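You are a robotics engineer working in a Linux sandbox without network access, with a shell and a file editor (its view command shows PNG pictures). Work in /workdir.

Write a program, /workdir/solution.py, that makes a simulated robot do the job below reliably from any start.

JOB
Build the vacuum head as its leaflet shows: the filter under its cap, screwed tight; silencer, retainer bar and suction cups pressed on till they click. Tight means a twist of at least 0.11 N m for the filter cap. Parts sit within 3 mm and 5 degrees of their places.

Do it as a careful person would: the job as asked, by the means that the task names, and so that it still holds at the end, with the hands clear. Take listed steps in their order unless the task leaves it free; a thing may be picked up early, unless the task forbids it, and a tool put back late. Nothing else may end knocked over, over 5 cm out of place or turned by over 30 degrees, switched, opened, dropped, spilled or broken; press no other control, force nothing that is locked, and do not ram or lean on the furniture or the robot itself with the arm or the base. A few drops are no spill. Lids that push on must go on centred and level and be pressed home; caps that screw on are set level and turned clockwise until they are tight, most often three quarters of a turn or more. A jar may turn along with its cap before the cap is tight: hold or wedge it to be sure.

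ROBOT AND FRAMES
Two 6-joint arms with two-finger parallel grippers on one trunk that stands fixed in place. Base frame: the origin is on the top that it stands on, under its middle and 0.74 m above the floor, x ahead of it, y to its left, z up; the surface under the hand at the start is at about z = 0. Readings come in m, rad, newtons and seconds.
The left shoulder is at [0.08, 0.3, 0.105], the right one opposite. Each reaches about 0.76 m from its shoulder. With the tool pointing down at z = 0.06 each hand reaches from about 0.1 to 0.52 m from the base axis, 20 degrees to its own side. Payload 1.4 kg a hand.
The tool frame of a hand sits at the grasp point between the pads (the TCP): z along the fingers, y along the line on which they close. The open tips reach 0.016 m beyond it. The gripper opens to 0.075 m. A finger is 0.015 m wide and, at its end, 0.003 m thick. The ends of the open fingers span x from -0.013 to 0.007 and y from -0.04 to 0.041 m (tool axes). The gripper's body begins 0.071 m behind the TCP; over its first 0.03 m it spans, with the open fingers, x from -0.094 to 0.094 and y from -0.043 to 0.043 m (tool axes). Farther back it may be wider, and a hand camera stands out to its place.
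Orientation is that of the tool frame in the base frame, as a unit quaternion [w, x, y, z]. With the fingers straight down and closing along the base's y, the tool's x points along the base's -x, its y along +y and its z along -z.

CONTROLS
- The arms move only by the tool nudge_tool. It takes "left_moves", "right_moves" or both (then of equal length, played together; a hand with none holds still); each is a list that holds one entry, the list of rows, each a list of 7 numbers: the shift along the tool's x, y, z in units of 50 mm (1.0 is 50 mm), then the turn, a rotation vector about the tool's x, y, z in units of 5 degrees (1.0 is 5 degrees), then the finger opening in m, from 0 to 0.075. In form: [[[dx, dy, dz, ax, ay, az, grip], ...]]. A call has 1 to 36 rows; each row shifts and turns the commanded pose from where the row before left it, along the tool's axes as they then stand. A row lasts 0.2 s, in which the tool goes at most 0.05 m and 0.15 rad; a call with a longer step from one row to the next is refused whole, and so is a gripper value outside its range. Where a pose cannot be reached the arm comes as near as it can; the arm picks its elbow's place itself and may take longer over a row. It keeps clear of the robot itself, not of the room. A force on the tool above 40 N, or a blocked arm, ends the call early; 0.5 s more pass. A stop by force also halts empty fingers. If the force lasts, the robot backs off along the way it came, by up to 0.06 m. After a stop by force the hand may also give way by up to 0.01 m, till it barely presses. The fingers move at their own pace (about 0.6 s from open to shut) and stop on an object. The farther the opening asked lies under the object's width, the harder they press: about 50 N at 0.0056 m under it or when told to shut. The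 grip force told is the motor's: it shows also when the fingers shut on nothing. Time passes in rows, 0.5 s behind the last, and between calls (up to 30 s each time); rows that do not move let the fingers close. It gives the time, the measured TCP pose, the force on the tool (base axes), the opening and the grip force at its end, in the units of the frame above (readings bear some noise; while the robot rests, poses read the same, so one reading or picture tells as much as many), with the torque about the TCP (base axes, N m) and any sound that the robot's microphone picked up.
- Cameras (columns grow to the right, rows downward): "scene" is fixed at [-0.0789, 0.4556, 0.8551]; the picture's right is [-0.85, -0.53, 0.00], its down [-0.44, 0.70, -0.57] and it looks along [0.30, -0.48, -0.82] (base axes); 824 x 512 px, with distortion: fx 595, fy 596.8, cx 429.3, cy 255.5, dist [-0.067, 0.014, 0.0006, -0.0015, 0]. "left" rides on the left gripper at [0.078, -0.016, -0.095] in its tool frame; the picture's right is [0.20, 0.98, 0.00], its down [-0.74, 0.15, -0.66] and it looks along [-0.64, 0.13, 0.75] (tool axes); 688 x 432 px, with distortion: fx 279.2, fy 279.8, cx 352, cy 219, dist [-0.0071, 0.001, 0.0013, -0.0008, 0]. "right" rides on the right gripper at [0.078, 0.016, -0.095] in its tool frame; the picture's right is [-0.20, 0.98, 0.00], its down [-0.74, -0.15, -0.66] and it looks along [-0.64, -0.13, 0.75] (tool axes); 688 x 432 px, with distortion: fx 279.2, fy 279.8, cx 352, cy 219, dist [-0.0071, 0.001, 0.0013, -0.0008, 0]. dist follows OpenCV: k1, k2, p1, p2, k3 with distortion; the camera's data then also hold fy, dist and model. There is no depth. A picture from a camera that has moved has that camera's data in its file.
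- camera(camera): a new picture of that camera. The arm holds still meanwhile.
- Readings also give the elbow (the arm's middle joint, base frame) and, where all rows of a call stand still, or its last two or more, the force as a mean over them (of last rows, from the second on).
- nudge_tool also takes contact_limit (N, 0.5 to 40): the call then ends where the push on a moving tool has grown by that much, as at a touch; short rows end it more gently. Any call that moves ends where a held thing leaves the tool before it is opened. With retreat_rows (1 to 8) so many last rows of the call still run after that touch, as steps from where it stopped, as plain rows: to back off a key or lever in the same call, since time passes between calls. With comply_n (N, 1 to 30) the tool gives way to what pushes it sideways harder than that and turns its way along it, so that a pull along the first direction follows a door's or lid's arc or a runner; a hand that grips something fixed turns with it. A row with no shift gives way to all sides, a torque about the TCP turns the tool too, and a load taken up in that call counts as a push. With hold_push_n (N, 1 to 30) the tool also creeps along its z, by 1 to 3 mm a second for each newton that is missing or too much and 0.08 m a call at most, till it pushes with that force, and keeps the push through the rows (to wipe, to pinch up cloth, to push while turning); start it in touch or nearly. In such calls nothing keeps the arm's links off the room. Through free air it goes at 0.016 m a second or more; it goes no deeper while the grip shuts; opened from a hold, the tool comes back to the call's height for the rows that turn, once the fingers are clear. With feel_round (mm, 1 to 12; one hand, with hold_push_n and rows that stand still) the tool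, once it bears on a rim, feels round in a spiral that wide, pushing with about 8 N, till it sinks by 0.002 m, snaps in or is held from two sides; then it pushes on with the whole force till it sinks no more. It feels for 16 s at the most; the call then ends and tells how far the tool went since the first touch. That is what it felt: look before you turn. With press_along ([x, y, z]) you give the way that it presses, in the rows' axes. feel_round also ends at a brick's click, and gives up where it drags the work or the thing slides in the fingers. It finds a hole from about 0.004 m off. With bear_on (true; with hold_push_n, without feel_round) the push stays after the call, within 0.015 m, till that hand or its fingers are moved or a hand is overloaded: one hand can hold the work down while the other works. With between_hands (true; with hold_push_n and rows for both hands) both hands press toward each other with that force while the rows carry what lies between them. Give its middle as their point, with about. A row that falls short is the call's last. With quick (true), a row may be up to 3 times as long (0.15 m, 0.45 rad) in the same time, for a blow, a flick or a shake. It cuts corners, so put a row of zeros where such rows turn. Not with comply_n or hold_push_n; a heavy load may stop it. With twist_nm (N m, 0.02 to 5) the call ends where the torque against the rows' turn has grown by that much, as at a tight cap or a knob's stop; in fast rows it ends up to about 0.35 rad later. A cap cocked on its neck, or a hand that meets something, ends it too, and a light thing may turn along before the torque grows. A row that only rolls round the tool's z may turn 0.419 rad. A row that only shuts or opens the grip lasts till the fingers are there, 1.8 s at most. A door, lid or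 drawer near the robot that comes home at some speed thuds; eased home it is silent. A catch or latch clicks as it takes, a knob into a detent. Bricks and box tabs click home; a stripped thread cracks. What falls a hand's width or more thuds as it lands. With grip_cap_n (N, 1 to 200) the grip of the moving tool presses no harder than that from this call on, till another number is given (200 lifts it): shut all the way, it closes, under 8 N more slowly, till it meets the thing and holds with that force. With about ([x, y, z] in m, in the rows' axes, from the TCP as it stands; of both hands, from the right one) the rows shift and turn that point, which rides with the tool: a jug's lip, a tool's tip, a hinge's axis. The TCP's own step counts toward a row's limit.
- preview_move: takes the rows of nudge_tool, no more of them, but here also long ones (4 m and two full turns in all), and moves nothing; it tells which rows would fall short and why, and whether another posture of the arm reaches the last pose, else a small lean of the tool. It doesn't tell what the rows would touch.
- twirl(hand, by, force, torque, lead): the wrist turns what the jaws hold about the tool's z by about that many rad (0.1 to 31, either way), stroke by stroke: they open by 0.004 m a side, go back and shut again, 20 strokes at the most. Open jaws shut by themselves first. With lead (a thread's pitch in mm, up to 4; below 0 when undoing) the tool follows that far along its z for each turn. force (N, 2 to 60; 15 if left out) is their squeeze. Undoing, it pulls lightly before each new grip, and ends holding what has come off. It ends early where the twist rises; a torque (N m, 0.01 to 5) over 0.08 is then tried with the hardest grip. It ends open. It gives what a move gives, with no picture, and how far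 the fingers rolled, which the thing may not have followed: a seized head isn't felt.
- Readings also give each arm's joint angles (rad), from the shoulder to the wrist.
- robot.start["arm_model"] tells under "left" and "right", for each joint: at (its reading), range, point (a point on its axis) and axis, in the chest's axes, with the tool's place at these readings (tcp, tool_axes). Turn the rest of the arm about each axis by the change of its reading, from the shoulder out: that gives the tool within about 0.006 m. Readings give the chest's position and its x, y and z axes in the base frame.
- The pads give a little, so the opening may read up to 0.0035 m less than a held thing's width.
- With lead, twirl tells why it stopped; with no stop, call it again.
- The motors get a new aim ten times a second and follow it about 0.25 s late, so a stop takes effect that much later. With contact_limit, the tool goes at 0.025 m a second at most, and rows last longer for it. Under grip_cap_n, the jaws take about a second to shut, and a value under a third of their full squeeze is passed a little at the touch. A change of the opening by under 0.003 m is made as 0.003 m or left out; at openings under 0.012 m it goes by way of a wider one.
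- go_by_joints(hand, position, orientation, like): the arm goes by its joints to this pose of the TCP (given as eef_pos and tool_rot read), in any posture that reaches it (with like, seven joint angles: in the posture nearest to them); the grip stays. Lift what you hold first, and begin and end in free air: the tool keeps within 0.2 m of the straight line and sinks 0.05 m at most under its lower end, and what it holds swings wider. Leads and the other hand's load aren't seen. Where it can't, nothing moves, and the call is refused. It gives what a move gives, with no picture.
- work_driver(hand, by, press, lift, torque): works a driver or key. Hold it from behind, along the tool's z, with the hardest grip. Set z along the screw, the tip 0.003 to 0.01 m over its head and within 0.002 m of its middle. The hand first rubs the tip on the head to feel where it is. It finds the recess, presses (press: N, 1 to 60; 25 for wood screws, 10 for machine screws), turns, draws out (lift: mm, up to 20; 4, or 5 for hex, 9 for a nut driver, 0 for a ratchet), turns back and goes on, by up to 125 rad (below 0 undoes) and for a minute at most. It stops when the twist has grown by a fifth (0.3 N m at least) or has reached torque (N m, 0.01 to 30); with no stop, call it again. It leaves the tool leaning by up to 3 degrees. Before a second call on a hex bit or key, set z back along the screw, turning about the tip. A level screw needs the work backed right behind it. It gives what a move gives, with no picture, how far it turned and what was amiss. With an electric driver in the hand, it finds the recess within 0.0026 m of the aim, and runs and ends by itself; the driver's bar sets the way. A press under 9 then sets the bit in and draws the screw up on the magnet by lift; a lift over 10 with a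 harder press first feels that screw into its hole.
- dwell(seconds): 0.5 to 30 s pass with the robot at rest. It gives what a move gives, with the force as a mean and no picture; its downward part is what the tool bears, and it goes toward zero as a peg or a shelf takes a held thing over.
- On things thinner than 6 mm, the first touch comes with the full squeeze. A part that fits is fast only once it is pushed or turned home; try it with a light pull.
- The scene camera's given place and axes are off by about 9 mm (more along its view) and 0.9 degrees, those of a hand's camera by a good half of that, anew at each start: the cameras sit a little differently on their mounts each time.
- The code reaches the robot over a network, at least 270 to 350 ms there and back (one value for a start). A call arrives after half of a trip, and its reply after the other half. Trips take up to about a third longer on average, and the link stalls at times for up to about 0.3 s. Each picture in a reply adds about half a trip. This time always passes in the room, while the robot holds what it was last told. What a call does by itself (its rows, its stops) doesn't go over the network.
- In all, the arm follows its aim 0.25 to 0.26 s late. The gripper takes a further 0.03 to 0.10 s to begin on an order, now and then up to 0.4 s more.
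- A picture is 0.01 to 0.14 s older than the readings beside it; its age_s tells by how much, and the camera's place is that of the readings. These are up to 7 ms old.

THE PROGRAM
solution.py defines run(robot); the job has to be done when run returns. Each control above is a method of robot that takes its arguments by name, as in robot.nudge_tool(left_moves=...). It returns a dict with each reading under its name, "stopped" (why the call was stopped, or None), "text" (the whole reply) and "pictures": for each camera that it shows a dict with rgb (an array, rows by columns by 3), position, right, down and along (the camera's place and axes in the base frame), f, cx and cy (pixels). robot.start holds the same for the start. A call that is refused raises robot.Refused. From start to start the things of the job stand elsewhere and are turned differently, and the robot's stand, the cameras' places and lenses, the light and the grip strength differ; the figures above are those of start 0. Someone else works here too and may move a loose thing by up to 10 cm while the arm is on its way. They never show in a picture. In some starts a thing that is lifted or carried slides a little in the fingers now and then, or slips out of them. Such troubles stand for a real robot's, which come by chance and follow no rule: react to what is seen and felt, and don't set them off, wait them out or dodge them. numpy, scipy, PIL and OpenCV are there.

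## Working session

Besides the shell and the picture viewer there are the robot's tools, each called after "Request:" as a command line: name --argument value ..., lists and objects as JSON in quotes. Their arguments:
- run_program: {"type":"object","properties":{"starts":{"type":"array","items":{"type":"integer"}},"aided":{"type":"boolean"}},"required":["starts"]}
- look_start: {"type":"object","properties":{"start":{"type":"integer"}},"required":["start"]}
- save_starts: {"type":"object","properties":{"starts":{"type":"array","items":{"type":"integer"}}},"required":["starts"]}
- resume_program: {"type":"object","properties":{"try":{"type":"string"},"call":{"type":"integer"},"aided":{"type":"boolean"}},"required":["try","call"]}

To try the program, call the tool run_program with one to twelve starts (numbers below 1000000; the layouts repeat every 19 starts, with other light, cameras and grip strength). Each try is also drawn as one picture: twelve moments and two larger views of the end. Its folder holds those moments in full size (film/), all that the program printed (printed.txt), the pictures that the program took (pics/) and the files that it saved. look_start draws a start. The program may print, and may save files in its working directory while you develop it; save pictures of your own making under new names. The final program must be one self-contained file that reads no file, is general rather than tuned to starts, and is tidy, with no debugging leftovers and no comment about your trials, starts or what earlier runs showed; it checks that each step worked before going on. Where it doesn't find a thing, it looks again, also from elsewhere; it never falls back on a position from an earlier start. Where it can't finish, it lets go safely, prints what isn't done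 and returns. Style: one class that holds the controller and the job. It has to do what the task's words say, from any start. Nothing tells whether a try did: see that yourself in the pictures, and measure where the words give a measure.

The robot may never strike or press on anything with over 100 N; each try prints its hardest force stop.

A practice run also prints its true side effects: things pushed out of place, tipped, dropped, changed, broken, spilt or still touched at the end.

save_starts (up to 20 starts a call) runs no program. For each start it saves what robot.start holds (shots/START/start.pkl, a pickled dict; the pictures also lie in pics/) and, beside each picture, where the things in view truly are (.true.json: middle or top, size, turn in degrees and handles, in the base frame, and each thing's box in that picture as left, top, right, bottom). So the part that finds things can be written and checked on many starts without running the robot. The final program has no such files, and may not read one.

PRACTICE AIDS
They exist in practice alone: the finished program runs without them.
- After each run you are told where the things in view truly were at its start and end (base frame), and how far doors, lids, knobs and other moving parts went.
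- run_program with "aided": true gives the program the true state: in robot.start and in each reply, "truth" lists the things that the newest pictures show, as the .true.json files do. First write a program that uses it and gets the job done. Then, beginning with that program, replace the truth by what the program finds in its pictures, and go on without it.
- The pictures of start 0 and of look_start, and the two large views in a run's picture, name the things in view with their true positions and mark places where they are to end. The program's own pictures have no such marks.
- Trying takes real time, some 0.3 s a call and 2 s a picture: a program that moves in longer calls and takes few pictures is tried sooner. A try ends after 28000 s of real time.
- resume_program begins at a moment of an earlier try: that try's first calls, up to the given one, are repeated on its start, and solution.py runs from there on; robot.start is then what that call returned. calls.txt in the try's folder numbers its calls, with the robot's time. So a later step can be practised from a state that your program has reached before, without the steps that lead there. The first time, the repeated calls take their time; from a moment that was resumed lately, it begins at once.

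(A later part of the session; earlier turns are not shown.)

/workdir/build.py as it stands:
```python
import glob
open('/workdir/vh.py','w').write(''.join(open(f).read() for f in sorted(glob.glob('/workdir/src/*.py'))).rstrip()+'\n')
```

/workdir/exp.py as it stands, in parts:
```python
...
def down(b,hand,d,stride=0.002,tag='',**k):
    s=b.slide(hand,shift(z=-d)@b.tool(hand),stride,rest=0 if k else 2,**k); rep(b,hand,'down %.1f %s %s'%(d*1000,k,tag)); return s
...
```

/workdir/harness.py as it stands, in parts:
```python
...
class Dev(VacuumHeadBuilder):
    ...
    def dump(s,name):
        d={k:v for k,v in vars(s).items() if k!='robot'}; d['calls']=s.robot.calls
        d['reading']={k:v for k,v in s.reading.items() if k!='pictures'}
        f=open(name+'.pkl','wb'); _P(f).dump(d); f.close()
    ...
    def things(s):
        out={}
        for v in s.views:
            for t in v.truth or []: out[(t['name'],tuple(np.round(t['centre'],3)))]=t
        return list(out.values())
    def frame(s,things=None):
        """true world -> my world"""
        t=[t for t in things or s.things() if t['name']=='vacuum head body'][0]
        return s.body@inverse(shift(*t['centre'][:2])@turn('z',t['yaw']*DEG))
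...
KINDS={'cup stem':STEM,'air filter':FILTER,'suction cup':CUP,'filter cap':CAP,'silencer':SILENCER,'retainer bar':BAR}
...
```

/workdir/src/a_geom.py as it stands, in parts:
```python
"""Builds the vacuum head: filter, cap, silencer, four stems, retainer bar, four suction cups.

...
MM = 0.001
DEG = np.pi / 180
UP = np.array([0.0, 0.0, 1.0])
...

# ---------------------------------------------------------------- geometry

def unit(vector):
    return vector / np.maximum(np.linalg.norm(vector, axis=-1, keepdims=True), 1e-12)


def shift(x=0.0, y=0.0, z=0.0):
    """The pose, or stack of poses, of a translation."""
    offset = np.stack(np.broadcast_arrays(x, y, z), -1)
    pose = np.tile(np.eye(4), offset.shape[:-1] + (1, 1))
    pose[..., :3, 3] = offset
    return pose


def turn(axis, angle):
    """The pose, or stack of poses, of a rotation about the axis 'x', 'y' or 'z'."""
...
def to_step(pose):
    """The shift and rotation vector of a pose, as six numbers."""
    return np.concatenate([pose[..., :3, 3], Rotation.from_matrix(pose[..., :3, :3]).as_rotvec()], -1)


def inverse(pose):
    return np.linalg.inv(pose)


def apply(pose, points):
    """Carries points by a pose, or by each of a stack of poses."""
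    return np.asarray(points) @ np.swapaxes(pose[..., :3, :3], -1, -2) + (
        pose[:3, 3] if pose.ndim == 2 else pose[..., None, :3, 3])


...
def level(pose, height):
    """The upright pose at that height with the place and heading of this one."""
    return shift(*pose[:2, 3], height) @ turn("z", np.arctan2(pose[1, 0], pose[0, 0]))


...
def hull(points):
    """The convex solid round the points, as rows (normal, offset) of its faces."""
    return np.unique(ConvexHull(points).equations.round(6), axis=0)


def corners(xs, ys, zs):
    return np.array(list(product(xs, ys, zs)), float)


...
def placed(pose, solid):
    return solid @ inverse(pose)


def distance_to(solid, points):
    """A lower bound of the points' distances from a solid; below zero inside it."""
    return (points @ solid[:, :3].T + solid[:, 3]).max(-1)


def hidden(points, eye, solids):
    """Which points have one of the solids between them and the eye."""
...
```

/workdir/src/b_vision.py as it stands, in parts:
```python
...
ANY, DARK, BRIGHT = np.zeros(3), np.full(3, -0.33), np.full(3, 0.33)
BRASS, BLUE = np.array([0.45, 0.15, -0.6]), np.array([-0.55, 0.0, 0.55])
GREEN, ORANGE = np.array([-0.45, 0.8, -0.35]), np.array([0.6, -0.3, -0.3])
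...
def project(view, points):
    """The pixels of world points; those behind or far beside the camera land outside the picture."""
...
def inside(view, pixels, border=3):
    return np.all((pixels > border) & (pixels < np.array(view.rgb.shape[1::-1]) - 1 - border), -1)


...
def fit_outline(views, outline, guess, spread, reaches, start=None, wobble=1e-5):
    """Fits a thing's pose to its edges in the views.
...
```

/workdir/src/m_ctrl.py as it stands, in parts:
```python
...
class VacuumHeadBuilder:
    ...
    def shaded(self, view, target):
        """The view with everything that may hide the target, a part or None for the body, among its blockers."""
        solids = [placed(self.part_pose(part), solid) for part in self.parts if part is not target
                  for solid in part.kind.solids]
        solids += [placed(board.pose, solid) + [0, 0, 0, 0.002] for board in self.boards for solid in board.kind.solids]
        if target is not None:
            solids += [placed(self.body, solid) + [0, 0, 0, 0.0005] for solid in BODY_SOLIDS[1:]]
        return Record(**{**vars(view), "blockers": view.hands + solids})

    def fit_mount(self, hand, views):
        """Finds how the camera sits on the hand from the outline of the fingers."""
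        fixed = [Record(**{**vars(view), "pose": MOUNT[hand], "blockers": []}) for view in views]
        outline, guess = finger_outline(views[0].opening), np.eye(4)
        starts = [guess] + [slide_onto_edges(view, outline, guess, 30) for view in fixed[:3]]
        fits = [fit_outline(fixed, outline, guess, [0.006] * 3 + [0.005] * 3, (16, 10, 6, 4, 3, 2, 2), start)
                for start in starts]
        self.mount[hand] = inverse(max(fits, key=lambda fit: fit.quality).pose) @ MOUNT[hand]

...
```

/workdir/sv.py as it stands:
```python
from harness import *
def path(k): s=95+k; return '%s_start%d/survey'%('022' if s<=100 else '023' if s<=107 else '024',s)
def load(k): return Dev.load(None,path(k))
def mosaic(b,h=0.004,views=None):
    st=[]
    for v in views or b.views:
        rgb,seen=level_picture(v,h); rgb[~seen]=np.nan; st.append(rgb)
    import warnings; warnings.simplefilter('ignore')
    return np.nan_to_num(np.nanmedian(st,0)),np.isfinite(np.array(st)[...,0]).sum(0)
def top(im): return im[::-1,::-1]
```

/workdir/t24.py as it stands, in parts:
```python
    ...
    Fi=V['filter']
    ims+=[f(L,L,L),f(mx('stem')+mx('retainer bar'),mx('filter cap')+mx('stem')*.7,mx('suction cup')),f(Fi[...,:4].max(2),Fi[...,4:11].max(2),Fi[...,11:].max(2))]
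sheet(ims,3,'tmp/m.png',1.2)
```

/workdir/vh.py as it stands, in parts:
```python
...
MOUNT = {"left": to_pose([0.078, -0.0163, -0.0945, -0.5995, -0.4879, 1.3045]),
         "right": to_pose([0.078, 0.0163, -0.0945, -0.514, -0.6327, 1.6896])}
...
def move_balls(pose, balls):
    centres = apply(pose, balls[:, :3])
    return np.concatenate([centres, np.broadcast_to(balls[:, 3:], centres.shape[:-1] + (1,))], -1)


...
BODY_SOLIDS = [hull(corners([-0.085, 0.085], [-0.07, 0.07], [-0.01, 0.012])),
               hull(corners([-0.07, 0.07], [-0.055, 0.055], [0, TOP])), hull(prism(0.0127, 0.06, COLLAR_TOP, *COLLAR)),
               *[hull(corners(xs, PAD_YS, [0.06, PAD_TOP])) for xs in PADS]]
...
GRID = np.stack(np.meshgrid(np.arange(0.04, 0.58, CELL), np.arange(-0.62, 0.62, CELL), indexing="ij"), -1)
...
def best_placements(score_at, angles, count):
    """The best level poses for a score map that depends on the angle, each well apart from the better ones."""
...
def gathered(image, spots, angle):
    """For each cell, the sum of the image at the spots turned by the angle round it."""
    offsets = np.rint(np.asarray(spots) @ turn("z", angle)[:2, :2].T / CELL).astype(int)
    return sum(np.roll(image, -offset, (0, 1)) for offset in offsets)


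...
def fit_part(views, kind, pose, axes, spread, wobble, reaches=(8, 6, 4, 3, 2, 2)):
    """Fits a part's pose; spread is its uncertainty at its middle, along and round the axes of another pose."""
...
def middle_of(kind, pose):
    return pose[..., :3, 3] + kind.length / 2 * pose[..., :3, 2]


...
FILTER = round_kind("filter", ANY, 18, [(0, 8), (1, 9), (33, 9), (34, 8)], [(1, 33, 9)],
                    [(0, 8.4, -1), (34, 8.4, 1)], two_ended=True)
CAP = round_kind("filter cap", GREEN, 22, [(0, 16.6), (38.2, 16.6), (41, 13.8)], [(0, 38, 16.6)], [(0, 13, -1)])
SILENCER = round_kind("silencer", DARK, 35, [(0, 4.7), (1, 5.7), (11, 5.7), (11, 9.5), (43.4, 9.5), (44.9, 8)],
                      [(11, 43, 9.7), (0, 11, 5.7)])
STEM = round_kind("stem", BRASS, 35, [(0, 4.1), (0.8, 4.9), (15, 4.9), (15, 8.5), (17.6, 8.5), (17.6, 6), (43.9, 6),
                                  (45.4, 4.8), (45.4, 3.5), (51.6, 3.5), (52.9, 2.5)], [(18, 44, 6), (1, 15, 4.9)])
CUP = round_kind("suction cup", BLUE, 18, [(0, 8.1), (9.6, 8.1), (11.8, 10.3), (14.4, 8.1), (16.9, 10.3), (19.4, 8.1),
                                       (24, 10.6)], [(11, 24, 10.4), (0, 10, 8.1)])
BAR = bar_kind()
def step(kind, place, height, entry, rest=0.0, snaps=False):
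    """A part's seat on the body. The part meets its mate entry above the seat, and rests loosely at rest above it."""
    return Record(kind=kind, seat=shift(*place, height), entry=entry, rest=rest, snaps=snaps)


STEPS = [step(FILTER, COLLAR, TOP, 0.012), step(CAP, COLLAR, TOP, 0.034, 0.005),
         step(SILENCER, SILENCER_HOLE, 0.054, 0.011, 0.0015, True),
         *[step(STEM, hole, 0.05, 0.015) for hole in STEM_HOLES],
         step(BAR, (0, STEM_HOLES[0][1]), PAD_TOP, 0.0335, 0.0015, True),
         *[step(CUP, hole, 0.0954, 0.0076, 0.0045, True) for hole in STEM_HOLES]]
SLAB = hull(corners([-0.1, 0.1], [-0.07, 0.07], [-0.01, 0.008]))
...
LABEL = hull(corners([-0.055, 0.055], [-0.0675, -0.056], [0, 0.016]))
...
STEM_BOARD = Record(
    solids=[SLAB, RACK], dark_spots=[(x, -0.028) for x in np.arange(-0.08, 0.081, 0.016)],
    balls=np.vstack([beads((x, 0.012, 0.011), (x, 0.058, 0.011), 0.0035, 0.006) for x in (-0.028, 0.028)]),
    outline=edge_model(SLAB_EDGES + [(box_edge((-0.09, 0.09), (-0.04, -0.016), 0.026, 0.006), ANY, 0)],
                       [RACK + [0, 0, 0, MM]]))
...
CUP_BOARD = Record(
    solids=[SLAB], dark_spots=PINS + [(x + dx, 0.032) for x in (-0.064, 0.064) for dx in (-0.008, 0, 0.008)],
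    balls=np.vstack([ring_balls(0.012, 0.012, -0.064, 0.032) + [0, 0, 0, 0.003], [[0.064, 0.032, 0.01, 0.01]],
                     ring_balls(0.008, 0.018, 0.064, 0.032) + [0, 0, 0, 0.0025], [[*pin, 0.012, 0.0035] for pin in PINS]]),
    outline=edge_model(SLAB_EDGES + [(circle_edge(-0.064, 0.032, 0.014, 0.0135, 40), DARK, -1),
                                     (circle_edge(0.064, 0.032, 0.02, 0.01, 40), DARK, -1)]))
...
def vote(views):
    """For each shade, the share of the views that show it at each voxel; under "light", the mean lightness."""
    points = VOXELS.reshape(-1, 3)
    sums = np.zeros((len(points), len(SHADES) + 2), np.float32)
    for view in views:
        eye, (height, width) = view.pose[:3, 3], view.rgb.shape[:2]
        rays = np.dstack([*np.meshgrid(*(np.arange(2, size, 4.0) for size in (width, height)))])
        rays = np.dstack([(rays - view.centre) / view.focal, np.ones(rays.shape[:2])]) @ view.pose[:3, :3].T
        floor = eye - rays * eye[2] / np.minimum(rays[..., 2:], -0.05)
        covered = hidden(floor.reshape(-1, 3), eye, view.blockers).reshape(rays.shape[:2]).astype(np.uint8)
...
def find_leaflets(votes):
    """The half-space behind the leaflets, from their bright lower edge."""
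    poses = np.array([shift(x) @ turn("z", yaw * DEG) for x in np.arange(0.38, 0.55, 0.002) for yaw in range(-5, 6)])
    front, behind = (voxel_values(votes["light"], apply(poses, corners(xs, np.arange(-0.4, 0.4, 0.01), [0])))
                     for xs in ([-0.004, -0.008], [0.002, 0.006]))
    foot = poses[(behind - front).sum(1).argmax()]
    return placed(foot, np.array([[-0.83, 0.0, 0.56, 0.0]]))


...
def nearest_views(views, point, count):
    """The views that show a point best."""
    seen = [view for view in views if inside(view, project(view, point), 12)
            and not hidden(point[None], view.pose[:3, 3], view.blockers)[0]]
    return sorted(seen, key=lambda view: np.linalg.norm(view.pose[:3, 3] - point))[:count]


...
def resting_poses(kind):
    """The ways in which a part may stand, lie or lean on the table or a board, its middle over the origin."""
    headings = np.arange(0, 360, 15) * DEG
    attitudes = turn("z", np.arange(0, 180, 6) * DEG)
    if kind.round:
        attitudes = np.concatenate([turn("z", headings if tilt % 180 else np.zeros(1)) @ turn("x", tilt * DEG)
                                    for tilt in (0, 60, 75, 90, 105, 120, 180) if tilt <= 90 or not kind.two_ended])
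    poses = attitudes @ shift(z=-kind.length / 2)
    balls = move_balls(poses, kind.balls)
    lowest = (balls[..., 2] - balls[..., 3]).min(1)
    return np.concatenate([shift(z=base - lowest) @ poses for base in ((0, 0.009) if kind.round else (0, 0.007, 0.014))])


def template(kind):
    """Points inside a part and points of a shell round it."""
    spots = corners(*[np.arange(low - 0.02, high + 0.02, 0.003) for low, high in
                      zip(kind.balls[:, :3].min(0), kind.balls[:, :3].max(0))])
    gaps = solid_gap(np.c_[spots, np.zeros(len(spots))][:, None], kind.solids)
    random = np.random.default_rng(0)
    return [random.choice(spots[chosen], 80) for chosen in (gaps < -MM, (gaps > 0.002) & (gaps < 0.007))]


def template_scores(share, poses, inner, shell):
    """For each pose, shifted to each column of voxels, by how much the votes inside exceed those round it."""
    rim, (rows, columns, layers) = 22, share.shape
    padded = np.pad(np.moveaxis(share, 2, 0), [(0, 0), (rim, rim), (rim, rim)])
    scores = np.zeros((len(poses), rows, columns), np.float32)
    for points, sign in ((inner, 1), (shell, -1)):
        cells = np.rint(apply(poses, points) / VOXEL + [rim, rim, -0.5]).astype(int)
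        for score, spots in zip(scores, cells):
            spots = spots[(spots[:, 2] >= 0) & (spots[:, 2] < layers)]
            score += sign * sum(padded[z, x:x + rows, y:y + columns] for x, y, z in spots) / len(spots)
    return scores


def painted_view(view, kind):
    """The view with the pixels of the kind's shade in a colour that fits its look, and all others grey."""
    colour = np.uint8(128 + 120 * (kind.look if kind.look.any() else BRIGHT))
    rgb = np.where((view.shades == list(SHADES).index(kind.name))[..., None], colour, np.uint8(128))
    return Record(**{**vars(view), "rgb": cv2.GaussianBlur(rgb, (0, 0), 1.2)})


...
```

View /workdir/tmp/m.png

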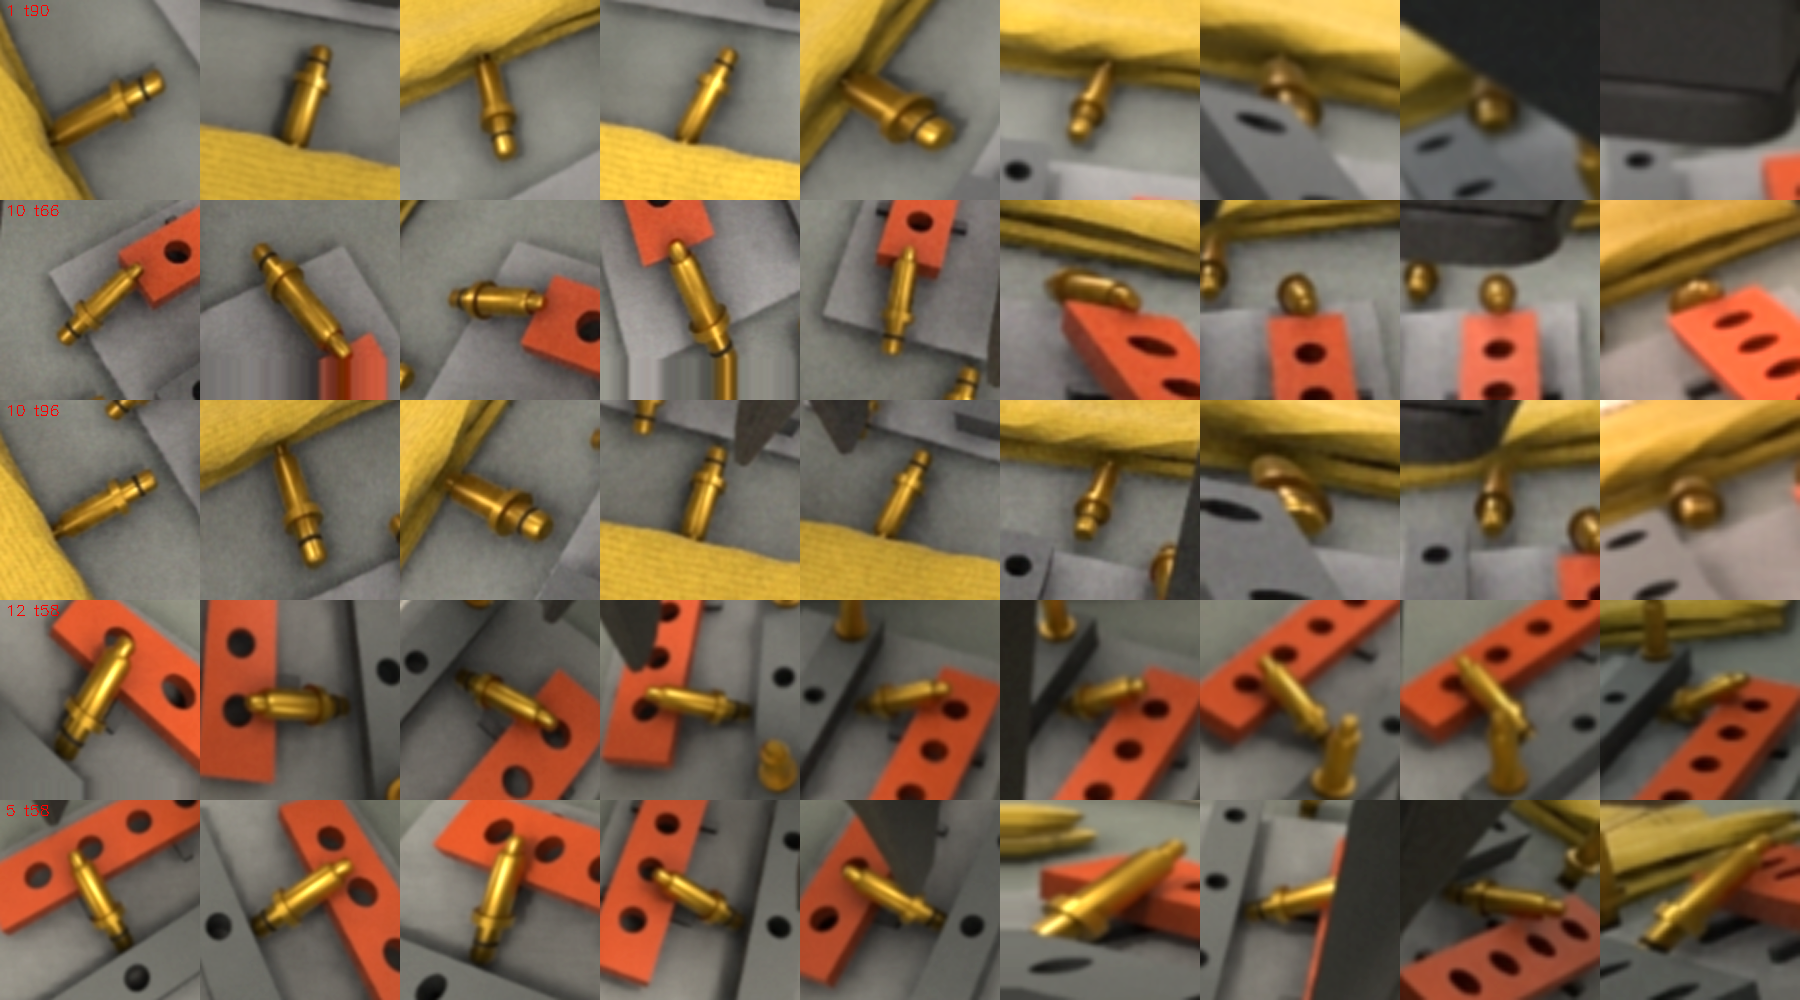

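```bash
cd /workdir; cat > src/f_find.py <<'E'


# ---------------------------------------------------------------- finding things

VOXEL = 0.004
VOXELS = np.stack(np.meshgrid(np.arange(0.08, 0.56, VOXEL), np.arange(-0.56, 0.56, VOXEL),
                              np.arange(VOXEL / 2, 0.072, VOXEL), indexing="ij"), -1).astype(np.float32)
# Shades are logarithms of lightness, of red over green and of yellow over blue, all relative to the table's.
SHADES = {"filter": (0.55, 0.05, 0.06), "filter cap": (-0.42, -0.5, 0.11), "silencer": (-0.75, 0.0, 0.0),
          "stem": (-0.4, 0.22, 0.95), "retainer bar": (-0.24, 0.78, 0.8), "suction cup": (-0.43, -0.44, -0.72),
          "teal": (-0.28, -0.42, -0.19), "table": (0.0, 0.0, 0.0), "plate": (-0.64, -0.1, -0.2)}
TO_SHADE = np.array([[1 / 3, 1, 0.5], [1 / 3, -1, 0.5], [1 / 3, 0, -1]], np.float32)


def floor_points(view, height):
    """Where the lines of sight of every fourth pixel meet a level plane."""
    pixels = np.dstack(np.meshgrid(*(np.arange(2, size, 4.0) for size in view.rgb.shape[1::-1])))
    rays = np.dstack([(pixels - view.centre) / view.focal, np.ones(pixels.shape[:2])]) @ view.pose[:3, :3].T
    return view.pose[:3, 3] + rays * (height - view.pose[2, 3]) / np.minimum(rays[..., 2:], -0.05)


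def pixel_weights(view):
    """How much every fourth pixel tells about the bench: nothing if it shows a blocker, most if it looks down."""
    floor, eye = floor_points(view, 0.008), view.pose[:3, 3]
    covered = hidden(floor.reshape(-1, 3), eye, view.blockers).reshape(floor.shape[:2]).astype(np.uint8)
    return np.maximum(unit(eye - floor)[..., 2] - 0.25, 0) * (cv2.dilate(covered, np.ones((3, 3))) == 0)


def with_shades(view):
    """The view with each pixel's lightness and the number of its nearest shade."""
    floor = floor_points(view, 0.0)
    table = pixel_weights(view) * np.exp(-((floor[..., 0] - 0.26) / 0.16) ** 4 - (floor[..., 1] / 0.4) ** 4)
    shades = np.log(view.rgb + np.float32(12)) @ TO_SHADE
    shades -= np.median(shades[2::4, 2::4][table >= 0.2 * table.max()], 0)
    light = np.clip(shades[..., 0], -0.5, 0.5)
    around = cv2.medianBlur(np.uint8(np.clip(shades[2::4, 2::4, 0] * 100 + 128, 0, 255)), 25)
    shades[..., 0] -= np.maximum(cv2.resize((around - np.float32(128)) / 100, light.shape[::-1]), -0.3)
    distances = [(shades - np.float32(shade)) ** 2 @ np.float32([0.15, 1, 1]) for shade in SHADES.values()]
    return changed(view, light=light, shades=np.argmin(distances, 0).astype(np.uint8))


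def vote(views):
    """For each shade, the share of the views that show it at each voxel; under "light", the mean lightness."""
    points = VOXELS.reshape(-1, 3)
    sums = np.zeros((len(points), len(SHADES) + 2), np.float32)
    for view in views:
        pixels = project(view, points)
        seen = np.flatnonzero(inside(view, pixels))
        column, row = np.rint(pixels[seen]).astype(int).T
        weight = pixel_weights(view)[row // 4, column // 4]
        sums[seen, view.shades[row, column]] += weight
        sums[seen, -2] += weight * view.light[row, column]
        sums[seen, -1] += weight
    shares = (sums[:, :-1] / (sums[:, -1:] + 0.3)).T.reshape(-1, *VOXELS.shape[:3])
    return dict(zip([*SHADES, "light"], shares))


def voxel_values(volume, points):
    cells = np.clip(np.rint((points - VOXELS[0, 0, 0]) / VOXEL).astype(int), 0, np.array(volume.shape) - 1)
    return volume[cells[..., 0], cells[..., 1], cells[..., 2]]


def outside(solids, points, margin=0.0):
    """Which points are farther than the margin from all the solids."""
    return np.all([distance_to(solid, points) > margin for solid in solids], 0)


def carved(volume, solids, margin):
    """The volume with nothing left in and near the solids."""
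    volume, cells = volume.copy(), np.nonzero(volume)
    volume[cells] *= outside(solids, VOXELS[cells], margin)
    return volume


def nearest_views(views, point, count):
    """The views that show a point best."""
    seen = [view for view in views if inside(view, project(view, point), 12)
            and not hidden(point[None], view.pose[:3, 3], view.blockers)[0]]
    return sorted(seen, key=lambda view: np.linalg.norm(view.pose[:3, 3] - point))[:count]


def find_leaflets(votes):
    """The half-space behind the leaflets, from their bright lower edge."""
    poses = np.array([shift(x) @ turn("z", yaw * DEG) for x in np.arange(0.38, 0.55, 0.002) for yaw in range(-5, 6)])
    front, behind = (voxel_values(votes["light"], apply(poses, corners(xs, np.arange(-0.4, 0.4, 0.01), [0])))
                     for xs in ([-0.004, -0.008], [0.002, 0.006]))
    return placed(poses[(behind - front).sum(1).argmax()], np.array([[-0.82, 0.0, 0.572, -0.002]]))


def find_cloth(votes, leaflets):
    """Solids round the folded shirts, which are teal or as yellow as brass."""
    layer = ((votes["stem"] + votes["teal"])[..., 5] > 0.6) & outside([leaflets], VOXELS[..., 5, :])
    layer = cv2.morphologyEx(cv2.morphologyEx(layer.astype(np.uint8), cv2.MORPH_CLOSE, np.ones((3, 3))),
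                             cv2.MORPH_OPEN, np.ones((9, 9)))
    count, patches = cv2.connectedComponents(layer)
    flats = [VOXELS[patches == k, 0, :2] for k in range(1, count)]
    return [hull(np.vstack([np.c_[flat, np.full(len(flat), z)] for z in (-0.01, 0.028)]))
            for flat in flats if len(flat) * VOXEL ** 2 > 0.003]


def find_boards(votes, views, solids):
    """The boards that show outside the solids, found by their bright labels and their outlines."""
    points = np.dstack([GRID, np.full(GRID.shape[:2], 0.007)])
    light = voxel_values(votes["light"], points)
    detail = np.clip(light - cv2.blur(light, (25, 25)), -0.2, 0.2) * outside(solids, points, 0.005)
    label = [(x, -0.062) for x in np.arange(-0.05, 0.051, 0.01)]
    edges = [(x, y) for x in (-0.103, 0.103) for y in (-0.05, 0, 0.05)] + [(x, -0.073) for x, _ in label[::2]]
    boards = []
    for kind in (CUP_BOARD, STEM_BOARD):
        guesses = best_placements(lambda angle: 1.5 * gathered(detail, label, angle) - gathered(
            detail, edges + kind.dark_spots, angle), np.arange(0, 360, 3) * DEG, 5)
        fits = [fit_outline(nearest_views(views, guess[:3, 3] + 0.01 * UP, 6), kind.outline, guess,
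                            [0.005, 0.005, 0.001, 0.005, 0.005, 0.05], (8, 5, 3, 2), wobble=0.0007) for guess in guesses]
        fit = max(fits, key=lambda fit: fit.quality)
        if fit.quality > 0.45:
            boards.append(Record(kind=kind, pose=level(fit.pose, 0.0), quality=[round(f.quality,2) for f in fits]))
            detail *= outside([placed(boards[-1].pose, SLAB)], points)
    return boards


def resting_poses(kind):
    """The ways in which a part may stand, lie or lean on the table or a board, its middle over the origin."""
    attitudes, bases = turn("z", np.arange(0, 180, 6) * DEG), (0, 0.007, 0.014)
    if kind.round:
        attitudes, bases = np.concatenate([
            turn("z", np.arange(0, 360 if tilt % 180 else 1, 15) * DEG) @ turn("x", tilt * DEG)
            for tilt in (0, 60, 75, 90, 105, 120, 180) if tilt <= 90 or not kind.two_ended]), (0, 0.009)
    poses = attitudes @ shift(z=-kind.length / 2)
    balls = move_balls(poses, kind.balls)
    return np.concatenate([shift(z=base - (balls[..., 2] - balls[..., 3]).min(1)) @ poses for base in bases])


def template(kind):
    """Points inside a part and points of a shell round it."""
    spots = corners(*[np.arange(low - 0.02, high + 0.02, 0.003) for low, high in
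                      zip(kind.balls[:, :3].min(0), kind.balls[:, :3].max(0))])
    chosen = ~outside(kind.solids, spots, -MM), outside(kind.solids, spots, 0.002) & ~outside(kind.solids, spots, 0.007)
    return [np.random.default_rng(0).choice(spots[among], 80) for among in chosen]


def template_scores(share, poses, inner, shell):
    """For each pose, shifted to each column of voxels, by how much the votes inside exceed those round it."""
    rim, (rows, columns, layers) = 22, share.shape
    padded = np.pad(np.moveaxis(share, 2, 0), [(0, 0), (rim, rim), (rim, rim)])
    scores = np.zeros((len(poses), rows, columns), np.float32)
    for points, sign in ((inner, 1), (shell, -1)):
        for score, cells in zip(scores, np.rint(apply(poses, points) / VOXEL + [rim, rim, -0.5]).astype(int)):
            cells = cells[(cells[:, 2] >= 0) & (cells[:, 2] < layers)]
            score += sign * sum(padded[z, x:x + rows, y:y + columns] for x, y, z in cells) / len(cells)
    return scores


def painted(view, kind):
    """The view with the pixels of the kind's shade in a colour that fits its look, and all others grey."""
    colour = np.uint8(128 + 120 * (kind.look if kind.look.any() else BRIGHT))
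    rgb = np.where((view.shades == list(SHADES).index(kind.name))[..., None], colour, np.uint8(128))
    return changed(view, rgb=cv2.GaussianBlur(rgb, (0, 0), 1.2))


def best_fit(kind, starts, views):
    """The best fit of a part from one of the poses, either way round, or from a little along its axis."""
    masks = [painted(view, kind) for view in views]

    def refined(pose, rough=True):
        lean = 0.02 if abs(pose[2, 2]) > 0.99 else 0.2
        spread = [0.005, 0.005, 0.004, lean, lean, 0.2]
        if rough:
            pose = fit_part(masks, kind, pose, np.eye(4), spread, 0.0007, (10, 6, 4)).pose
        return fit_part(views, kind, pose, np.eye(4), spread, 0.0007, (4, 3, 2))

    ways = [np.eye(4), shift(z=kind.length) @ turn("x", np.pi)][:1 if kind.two_ended else 2]
    fits = [refined(pose @ way) for pose, way in product(starts, ways)]
    best = max(fits, key=lambda fit: fit.quality)
    if best.quality < 0.8:
        fits += [refined(best.pose @ way @ shift(z=along * MM), False)
                 for way, along in product(ways, (-14, -10, -6, -3, 0, 3, 6, 10, 14))]
        fits.append(refined(max(fits, key=lambda fit: fit.quality * fit.count).pose, False))
    most = max(fit.count for fit in fits)
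    return max(fits, key=lambda fit: fit.quality * (fit.count / max(most, 1)) ** 0.3)


def find_parts(kind, share, views, count):
    """Fits of up to count parts of a kind to the votes for its shade and to the views."""
    attitudes, (inner, shell) = resting_poses(kind), template(kind)
    scores, columns = template_scores(share, attitudes, inner, shell), VOXELS[..., 0, :2]
    found = []
    for _ in range(count + 4):
        if scores.max() < 0.1 or sum(fit.quality > 0.65 for fit in found) == count:
            break
        near = np.linalg.norm(columns - columns.reshape(-1, 2)[scores.max(0).argmax()], axis=-1) < 0.013
        poses = shift(*columns[near][scores[:, near].argmax(1)].T) @ attitudes
        starts = []
        for pose in poses[np.argsort(-scores[:, near].max(1) - (np.abs(poses[:, 2, 2]) > 0.99))]:
            if all(abs(pose[:3, 2] @ other[:3, 2]) < 0.85 for other in starts):
                starts.append(pose)
        scores[:, near] = 0
        fit = best_fit(kind, starts[:4], nearest_views(views, middle_of(kind, starts[0]), 7))
        fit.support = voxel_values(share, apply(fit.pose, inner)).mean()
        fit.peak = fit.support - voxel_values(share, apply(fit.pose, shell)).mean()
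        if fit.quality > 0.4 and fit.peak > 0.1:
            found.append(fit)
            share = carved(share, [placed(fit.pose, solid) for solid in kind.solids], 0.002)
            scores[:, np.linalg.norm(columns[..., None, :] - apply(fit.pose, inner)[:, :2], axis=-1).min(-1) < 0.008] = 0
    return sorted(found, key=lambda fit: -fit.quality - fit.peak)[:count]
E
python3 - <<'E'
s=open('src/a_geom.py').read()
s=s.replace('''

# ---------------------------------------------------------------- geometry''','''

def changed(record, **changes):
    """A copy of the record with some entries changed."""
    return Record(**{**vars(record), **changes})


# ---------------------------------------------------------------- geometry''')
open('src/a_geom.py','w').write(s)
s=open('src/b_vision.py').read()
s=s.replace("np.array([0.45, 0.15, -0.6])","np.array([0.25, 0.35, -0.6])")
open('src/b_vision.py','w').write(s)
s=open('src/m_ctrl.py').read()
s=s.replace('''        if target is not None:
            solids += [placed(self.body, solid) + [0, 0, 0, 0.0005] for solid in BODY_SOLIDS[1:]]
        return Record(**{**vars(view), "blockers": view.hands + solids})''','''        solids += [solid + [0, 0, 0, 0.002] for solid in self.cloth]
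        if target is not None:
            solids += [placed(self.body, solid) + [0, 0, 0, 0.0005] for solid in BODY_SOLIDS[1:]]
        return changed(view, blockers=view.hands + solids)''')
s=s.replace('''Record(**{**vars(view), "pose": MOUNT[hand], "blockers": []})''','changed(view, pose=MOUNT[hand], blockers=[])')
open('src/m_ctrl.py','w').write(s)
open('src/o_map.py','w').write('''
    def map_bench(self, views):
        """Finds the leaflets, the shirts, the boards and all loose parts in the views."""
        self.parts = [part for part in self.parts if part.hand or part.mounted]
        self.boards, self.cloth = [], []
        views = [with_shades(self.shaded(view, self)) for view in views]
        votes = vote(views)
        self.leaflets = find_leaflets(votes)
        self.cloth = find_cloth(votes, self.leaflets)
        solids = [self.leaflets, *self.cloth, *[placed(self.body, solid) for solid in BODY_SOLIDS]]
        self.boards = find_boards(votes, views, solids)
        solids += [placed(board.pose, solid) for board in self.boards for solid in (*board.kind.solids, LABEL)]
        views = [self.shaded(view, self) for view in views]
        votes = vote([changed(view, blockers=view.blockers + [self.leaflets]) for view in views])
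        for kind in (BAR, CAP, CUP, STEM, SILENCER, FILTER):
            missing = sum(step.kind is kind for step in STEPS) - sum(part.kind is kind for part in self.parts)
            fits = find_parts(kind, carved(votes[kind.name], solids, 0.001), views, missing)
            self.parts += [Record(kind=kind, pose=fit.pose, hand=None, mounted=False, misses=0, fit=fit) for fit in fits]
            views = [self.shaded(view, self) for view in views]
''')
E
cat > t25.py <<'E'
from sv import *
import time
for k in eval(sys.argv[1]):
    b=load(k); t0=time.process_time(); b.parts=[]; F=b.frame(); T=b.things()
    b.map_bench(b.views)
    print('==',k,'t %.0f'%(time.process_time()-t0),'cloth',len(b.cloth),end='')
    for o in b.boards:
        t=[t for t in T if t['name']==('stem board' if o.kind is STEM_BOARD else 'cup board')][0]
        e=to_step(inverse(F@shift(*t['centre'][:2])@turn('z',t['yaw']*DEG))@o.pose); print('  ',t['name'],(e[:2]*1000).round(),'%.1f'%np.degrees(e[5]),o.quality,end='')
    print()
    for n,kind in KINDS.items():
        fits=[p.fit for p in b.parts if p.kind is kind]; tr=[t for t in T if t['name']==n]; out=[]
        for f in fits:
            m=middle_of(kind,f.pose); t=min(tr,key=lambda t:np.linalg.norm(apply(F,np.array(t['centre']))-m)); d=np.linalg.norm(apply(F,np.array(t['centre']))-m)*1000
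            tilt=np.degrees(np.arccos(np.clip(f.pose[2,2],-1,1)))
            out.append('%s q%.2f s%.2f p%.2f d%.0f t%d/%d'%('OK' if d<3.5 and abs(tilt-t['tilt'])<6 else 'xx',f.quality,f.support,f.peak,d,tilt,t['tilt']))
        if any(o[:2]=='xx' for o in out) or len(out)<len(tr) or kind.name in sys.argv[2:] or min(f.quality for f in fits)<0.65: print('   %-12s'%kind.name,' | '.join(out))
    b.views=[]; b.dump('tmp/map%d'%k)
E
python3 build.py; export OMP_NUM_THREADS=1 OPENBLAS_NUM_THREADS=1
time (python3 t25.py "range(0,10)" filter > tmp/a.txt & python3 t25.py "range(10,19)" filter > tmp/b.txt; wait); cat tmp/a.txt tmp/b.txt | cut -c1-300
```

```text
== 0 t 25 cloth 2   cup board [ 0. -1.] -0.1 [0.78, 0.45, 0.29, 0.24, 0.74]   stem board [-2. -1.] -0.1 [0.89, 0.3, 0.22, 0.86, 0.19]
   filter       xx q0.64 s0.25 p0.13 d315 t89/0
== 1 t 23 cloth 2   cup board [1. 1.] 0.3 [0.68, 0.42, 0.68, 0.22, 0.18]   stem board [-0. -2.] 0.4 [0.85, 0.33, 0.27, 0.26, 0.23]
   filter       xx q0.65 s0.31 p0.16 d196 t90/0
== 2 t 26 cloth 2   cup board [ 1. -2.] -0.4 [0.67, 0.64, 0.38, 0.26, 0.14]   stem board [-0. -1.] -0.2 [0.79, 0.32, 0.29, 0.46, 0.27]
   filter       xx q0.58 s0.32 p0.20 d241 t90/0
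== 3 t 26 cloth 3   cup board [ 1. -1.] -0.1 [0.74, 0.25, 0.45, 0.29, 0.31]   stem board [-0.  0.] -0.5 [0.38, 0.87, 0.58, 0.21, 0.27]
   filter       xx q0.58 s0.67 p0.23 d239 t1/0
== 4 t 29 cloth 2   cup board [-495.   -5.] -0.1 [0.67, 0.66, 0.2, 0.46, 0.69]   stem board [495.   5.] 0.1 [0.54, 0.17, 0.19, 0.2, 0.28]
   stem         OK q0.91 s0.90 p0.66 d0 t0/0 | OK q0.72 s0.90 p0.60 d0 t0/0 | OK q0.65 s0.91 p0.66 d1 t0/0 | OK q0.66 s0.81 p0.58 d1 t1/0
   filter       OK q0.81 s0.42 p0.22 d2 t1/0
== 5 t 26 cloth 2   cup board [-489.   20.] -7.3 [0.71, 0.74, 0.47, 0.72, 0.21]   stem board [487.  39.] 6.7 [0.61, 0.42, 0.23, 0.3, 0.16]
   filter       xx q0.67 s0.29 p0.16 d249 t89/0
== 6 t 21 cloth 2   cup board [ 1. -1.] -0.1 [0.66, 0.44, 0.59, 0.2, 0.26]   stem board [-1.  1.] -0.1 [0.84, 0.26, 0.24, 0.29, 0.3]
   filter       xx q0.65 s0.30 p0.18 d190 t89/0
== 7 t 25 cloth 2   cup board [-485.  -11.] 3.6 [0.68, 0.7, 0.22, 0.31, 0.29]   stem board [485. -23.] -4.1 [0.57, 0.22, 0.31, 0.31, 0.2]
   filter       OK q0.80 s0.35 p0.16 d1 t3/0
   suction cup  OK q0.98 s0.89 p0.68 d0 t0/0 | OK q0.94 s0.88 p0.55 d0 t0/0 | OK q0.87 s0.89 p0.54 d0 t0/0
== 8 t 23 cloth 2   cup board [1. 1.] 0.3 [0.72, 0.46, 0.67, 0.73, 0.27]   stem board [ 1. -2.] 0.5 [0.83, 0.07, 0.14, 0.55, 0.65]
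   filter       OK q0.90 s0.76 p0.56 d1 t89/90
== 9 t 23 cloth 2   cup board [ 1. -1.] 0.1 [0.71, 0.46, 0.69, 0.26, 0.21]   stem board [-1. -1.] 0.1 [0.79, 0.8, 0.35, 0.3, 0.26]
   filter       OK q0.82 s0.33 p0.15 d0 t0/0
== 10 t 21 cloth 2   cup board [1. 1.] 0.3 [0.73, 0.68, 0.31, 0.43, 0.31]   stem board [-0. -1.] 0.4 [0.84, 0.09, 0.27, 0.28, 0.32]
   filter       OK q0.84 s0.39 p0.21 d2 t0/0
== 11 t 32 cloth 2   cup board [0. 0.] 0.1 [0.72, 0.69, 0.46, 0.72, 0.23]   stem board [-1. -1.] -0.1 [0.83, 0.83, 0.27, 0.34, 0.29]
   stem         OK q0.88 s0.93 p0.68 d1 t0/0 | OK q0.90 s0.91 p0.64 d1 t1/0 | OK q0.71 s0.90 p0.65 d1 t57/57 | xx q0.54 s0.43 p0.29 d228 t112/57
   filter       xx q0.67 s0.38 p0.23 d310 t89/0
== 12 t 35 cloth 1   cup board [ 0. -1.] -0.3 [0.73, 0.68, 0.44, 0.52, 0.72]   stem board [-2.  1.] -0.1 [0.81, 0.32, 0.47, 0.49, 0.28]
   stem         OK q0.89 s0.88 p0.61 d1 t95/96 | OK q0.76 s0.76 p0.54 d2 t57/58
   filter       xx q0.61 s0.27 p0.20 d214 t87/0
== 13 t 24 cloth 2   cup board [-0. -0.] 0.0 [0.74, 0.66, 0.39, 0.34, 0.2]   stem board [-1. -0.] 0.2 [0.41, 0.87, 0.59, 0.41, 0.3]
   filter       OK q0.79 s0.39 p0.23 d0 t0/0
   silencer     xx q0.80 s0.42 p0.31 d158 t95/90
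== 14 t 21 cloth 2   cup board [ 0. -1.] -0.0 [0.75, 0.65, 0.74, 0.21, 0.23]   stem board [-0. -0.] -0.4 [0.83, 0.49, 0.26, 0.83, 0.22]
   filter       OK q0.87 s0.31 p0.12 d2 t0/0
== 15 t 32 cloth 1   cup board [0. 0.] 0.4 [0.76, 0.47, 0.27, 0.22, 0.64]   stem board [-1. -2.] 0.3 [0.79, 0.25, 0.3, 0.31, 0.32]
   stem         OK q0.90 s0.95 p0.71 d2 t0/0 | OK q0.89 s0.88 p0.60 d1 t0/0 | OK q0.82 s0.90 p0.62 d3 t1/0 | xx q0.43 s0.87 p0.14 d94 t111/0
   filter       xx q0.47 s0.39 p0.30 d296 t79/0
== 16 t 22 cloth 2   cup board [ 1. -0.] -0.0 [0.72, 0.72, 0.39, 0.26, 0.32]   stem board [ 0. -1.] 0.1 [0.84, 0.22, 0.84, 0.31, 0.27]
   filter       OK q0.78 s0.29 p0.11 d1 t0/0
== 17 t 26 cloth 2   cup board [1. 0.] 0.0 [0.71, 0.42, 0.27, 0.68, 0.26]   stem board [-2.  0.] -0.1 [0.86, 0.31, 0.87, 0.22, 0.21]
   filter       OK q0.77 s0.48 p0.34 d1 t0/0
== 18 t 19 cloth 2   cup board [ 0. -1.] 0.1 [0.72, 0.46, 0.38, 0.2, 0.3]   stem board [-1.  2.] -180.0 [0.54, 0.27, 0.27, 0.27, 0.42]
   filter       OK q0.87 s0.77 p0.50 d1 t89/90
   retainer bar 
real	4m10.363s
user	7m53.863s
sys	0m7.013s
```

```bash
cd /workdir; cat > t26.py <<'E'
from sv import *
for k in (1,4,12):
    b=load(k)
    for h in SIDE:
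        o=[]
        for view in b.views:
            if view.hand!=h: continue
            floor = floor_points(view, 0.0)
            table = pixel_weights(view) * np.exp(-((floor[..., 0] - 0.26) / 0.16) ** 4 - (floor[..., 1] / 0.4) ** 4)
            shades = np.log(view.rgb + np.float32(12)) @ TO_SHADE
            o.append(np.median(shades[2::4, 2::4][table >= 0.2 * table.max()], 0))
        print(k,h); print(np.array(o).T.round(2))
E
python3 t26.py
```

```text
1 left
[[ 4.64  4.75  4.98  4.87  4.9   4.94  4.73  4.79  4.77  4.7   4.89  4.96  4.91  4.75  4.94  4.93  4.67  4.55  4.59]
 [ 0.02  0.    0.01  0.01  0.    0.01  0.    0.    0.    0.01  0.    0.    0.   -0.01  0.    0.01  0.   -0.01  0.  ]
 [ 0.06  0.06  0.05  0.06  0.06  0.06  0.05  0.05  0.06  0.06  0.05  0.05  0.05  0.03  0.06  0.05  0.05  0.03  0.06]]
1 right
[[ 4.6   4.55  4.83  4.86  4.87  4.84  4.88  4.78  4.84  4.68  4.79  4.73  4.88  4.67  4.87  4.82  4.7   4.55  4.45]
 [-0.04 -0.36 -0.03 -0.03 -0.03 -0.03 -0.03 -0.03 -0.04 -0.04 -0.04 -0.03 -0.03 -0.04 -0.04 -0.03 -0.04 -0.04 -0.04]
 [-0.   -0.17  0.01  0.01  0.01  0.01  0.01  0.02  0.01  0.01  0.01  0.02  0.01  0.01  0.    0.01  0.    0.   -0.01]]
4 left
[[4.58 4.7  4.72 4.76 4.78 4.8  4.71 4.67 4.69 4.71 4.84 4.83 4.76 4.65 4.76 4.85 4.7  4.43 4.58]
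 [0.02 0.01 0.01 0.01 0.01 0.01 0.01 0.01 0.01 0.01 0.01 0.01 0.   0.   0.   0.01 0.   0.   0.  ]
 [0.07 0.08 0.07 0.07 0.07 0.07 0.06 0.07 0.07 0.08 0.07 0.06 0.06 0.06 0.07 0.07 0.07 0.04 0.06]]
4 right
[[4.61 4.48 4.71 4.82 4.77 4.65 4.73 4.58 4.68 4.6  4.65 4.65 4.75 4.59 4.65 4.68 4.63 4.58 4.39]
 [0.04 0.03 0.04 0.04 0.04 0.03 0.04 0.04 0.03 0.03 0.03 0.04 0.03 0.03 0.03 0.04 0.03 0.03 0.03]
 [0.09 0.1  0.1  0.1  0.1  0.1  0.1  0.11 0.1  0.1  0.1  0.1  0.1  0.09 0.09 0.1  0.09 0.09 0.08]]
12 left
[[ 4.71  4.63  4.6   4.81  4.68  4.71  4.62  4.68  4.6   4.6   4.61  4.83  4.66  4.6   4.79  4.66  4.57]
 [ 0.01  0.2   0.01  0.    0.    0.    0.    0.01  0.01  0.19  0.19 -0.01 -0.01  0.    0.   -0.01 -0.01]
 [ 0.11  1.03  0.1   0.1   0.1   0.1   0.09  0.1   0.1   0.87  0.81  0.09  0.1   0.09  0.09  0.09  0.09]]
12 right
[[ 4.55  4.58  4.67  4.65  4.69  4.67  4.57  4.62  4.56  4.51  4.49  4.68  4.69  4.64  4.62  4.44  4.33  4.48]
 [-0.04 -0.05 -0.04 -0.04 -0.04 -0.04 -0.04 -0.04 -0.04 -0.04 -0.04 -0.04 -0.04 -0.04 -0.05 -0.05 -0.05 -0.06]
 [ 0.05  0.05  0.04  0.05  0.05  0.05  0.05  0.05  0.04  0.05  0.04  0.05  0.04  0.04  0.05  0.04  0.04  0.02]]
```

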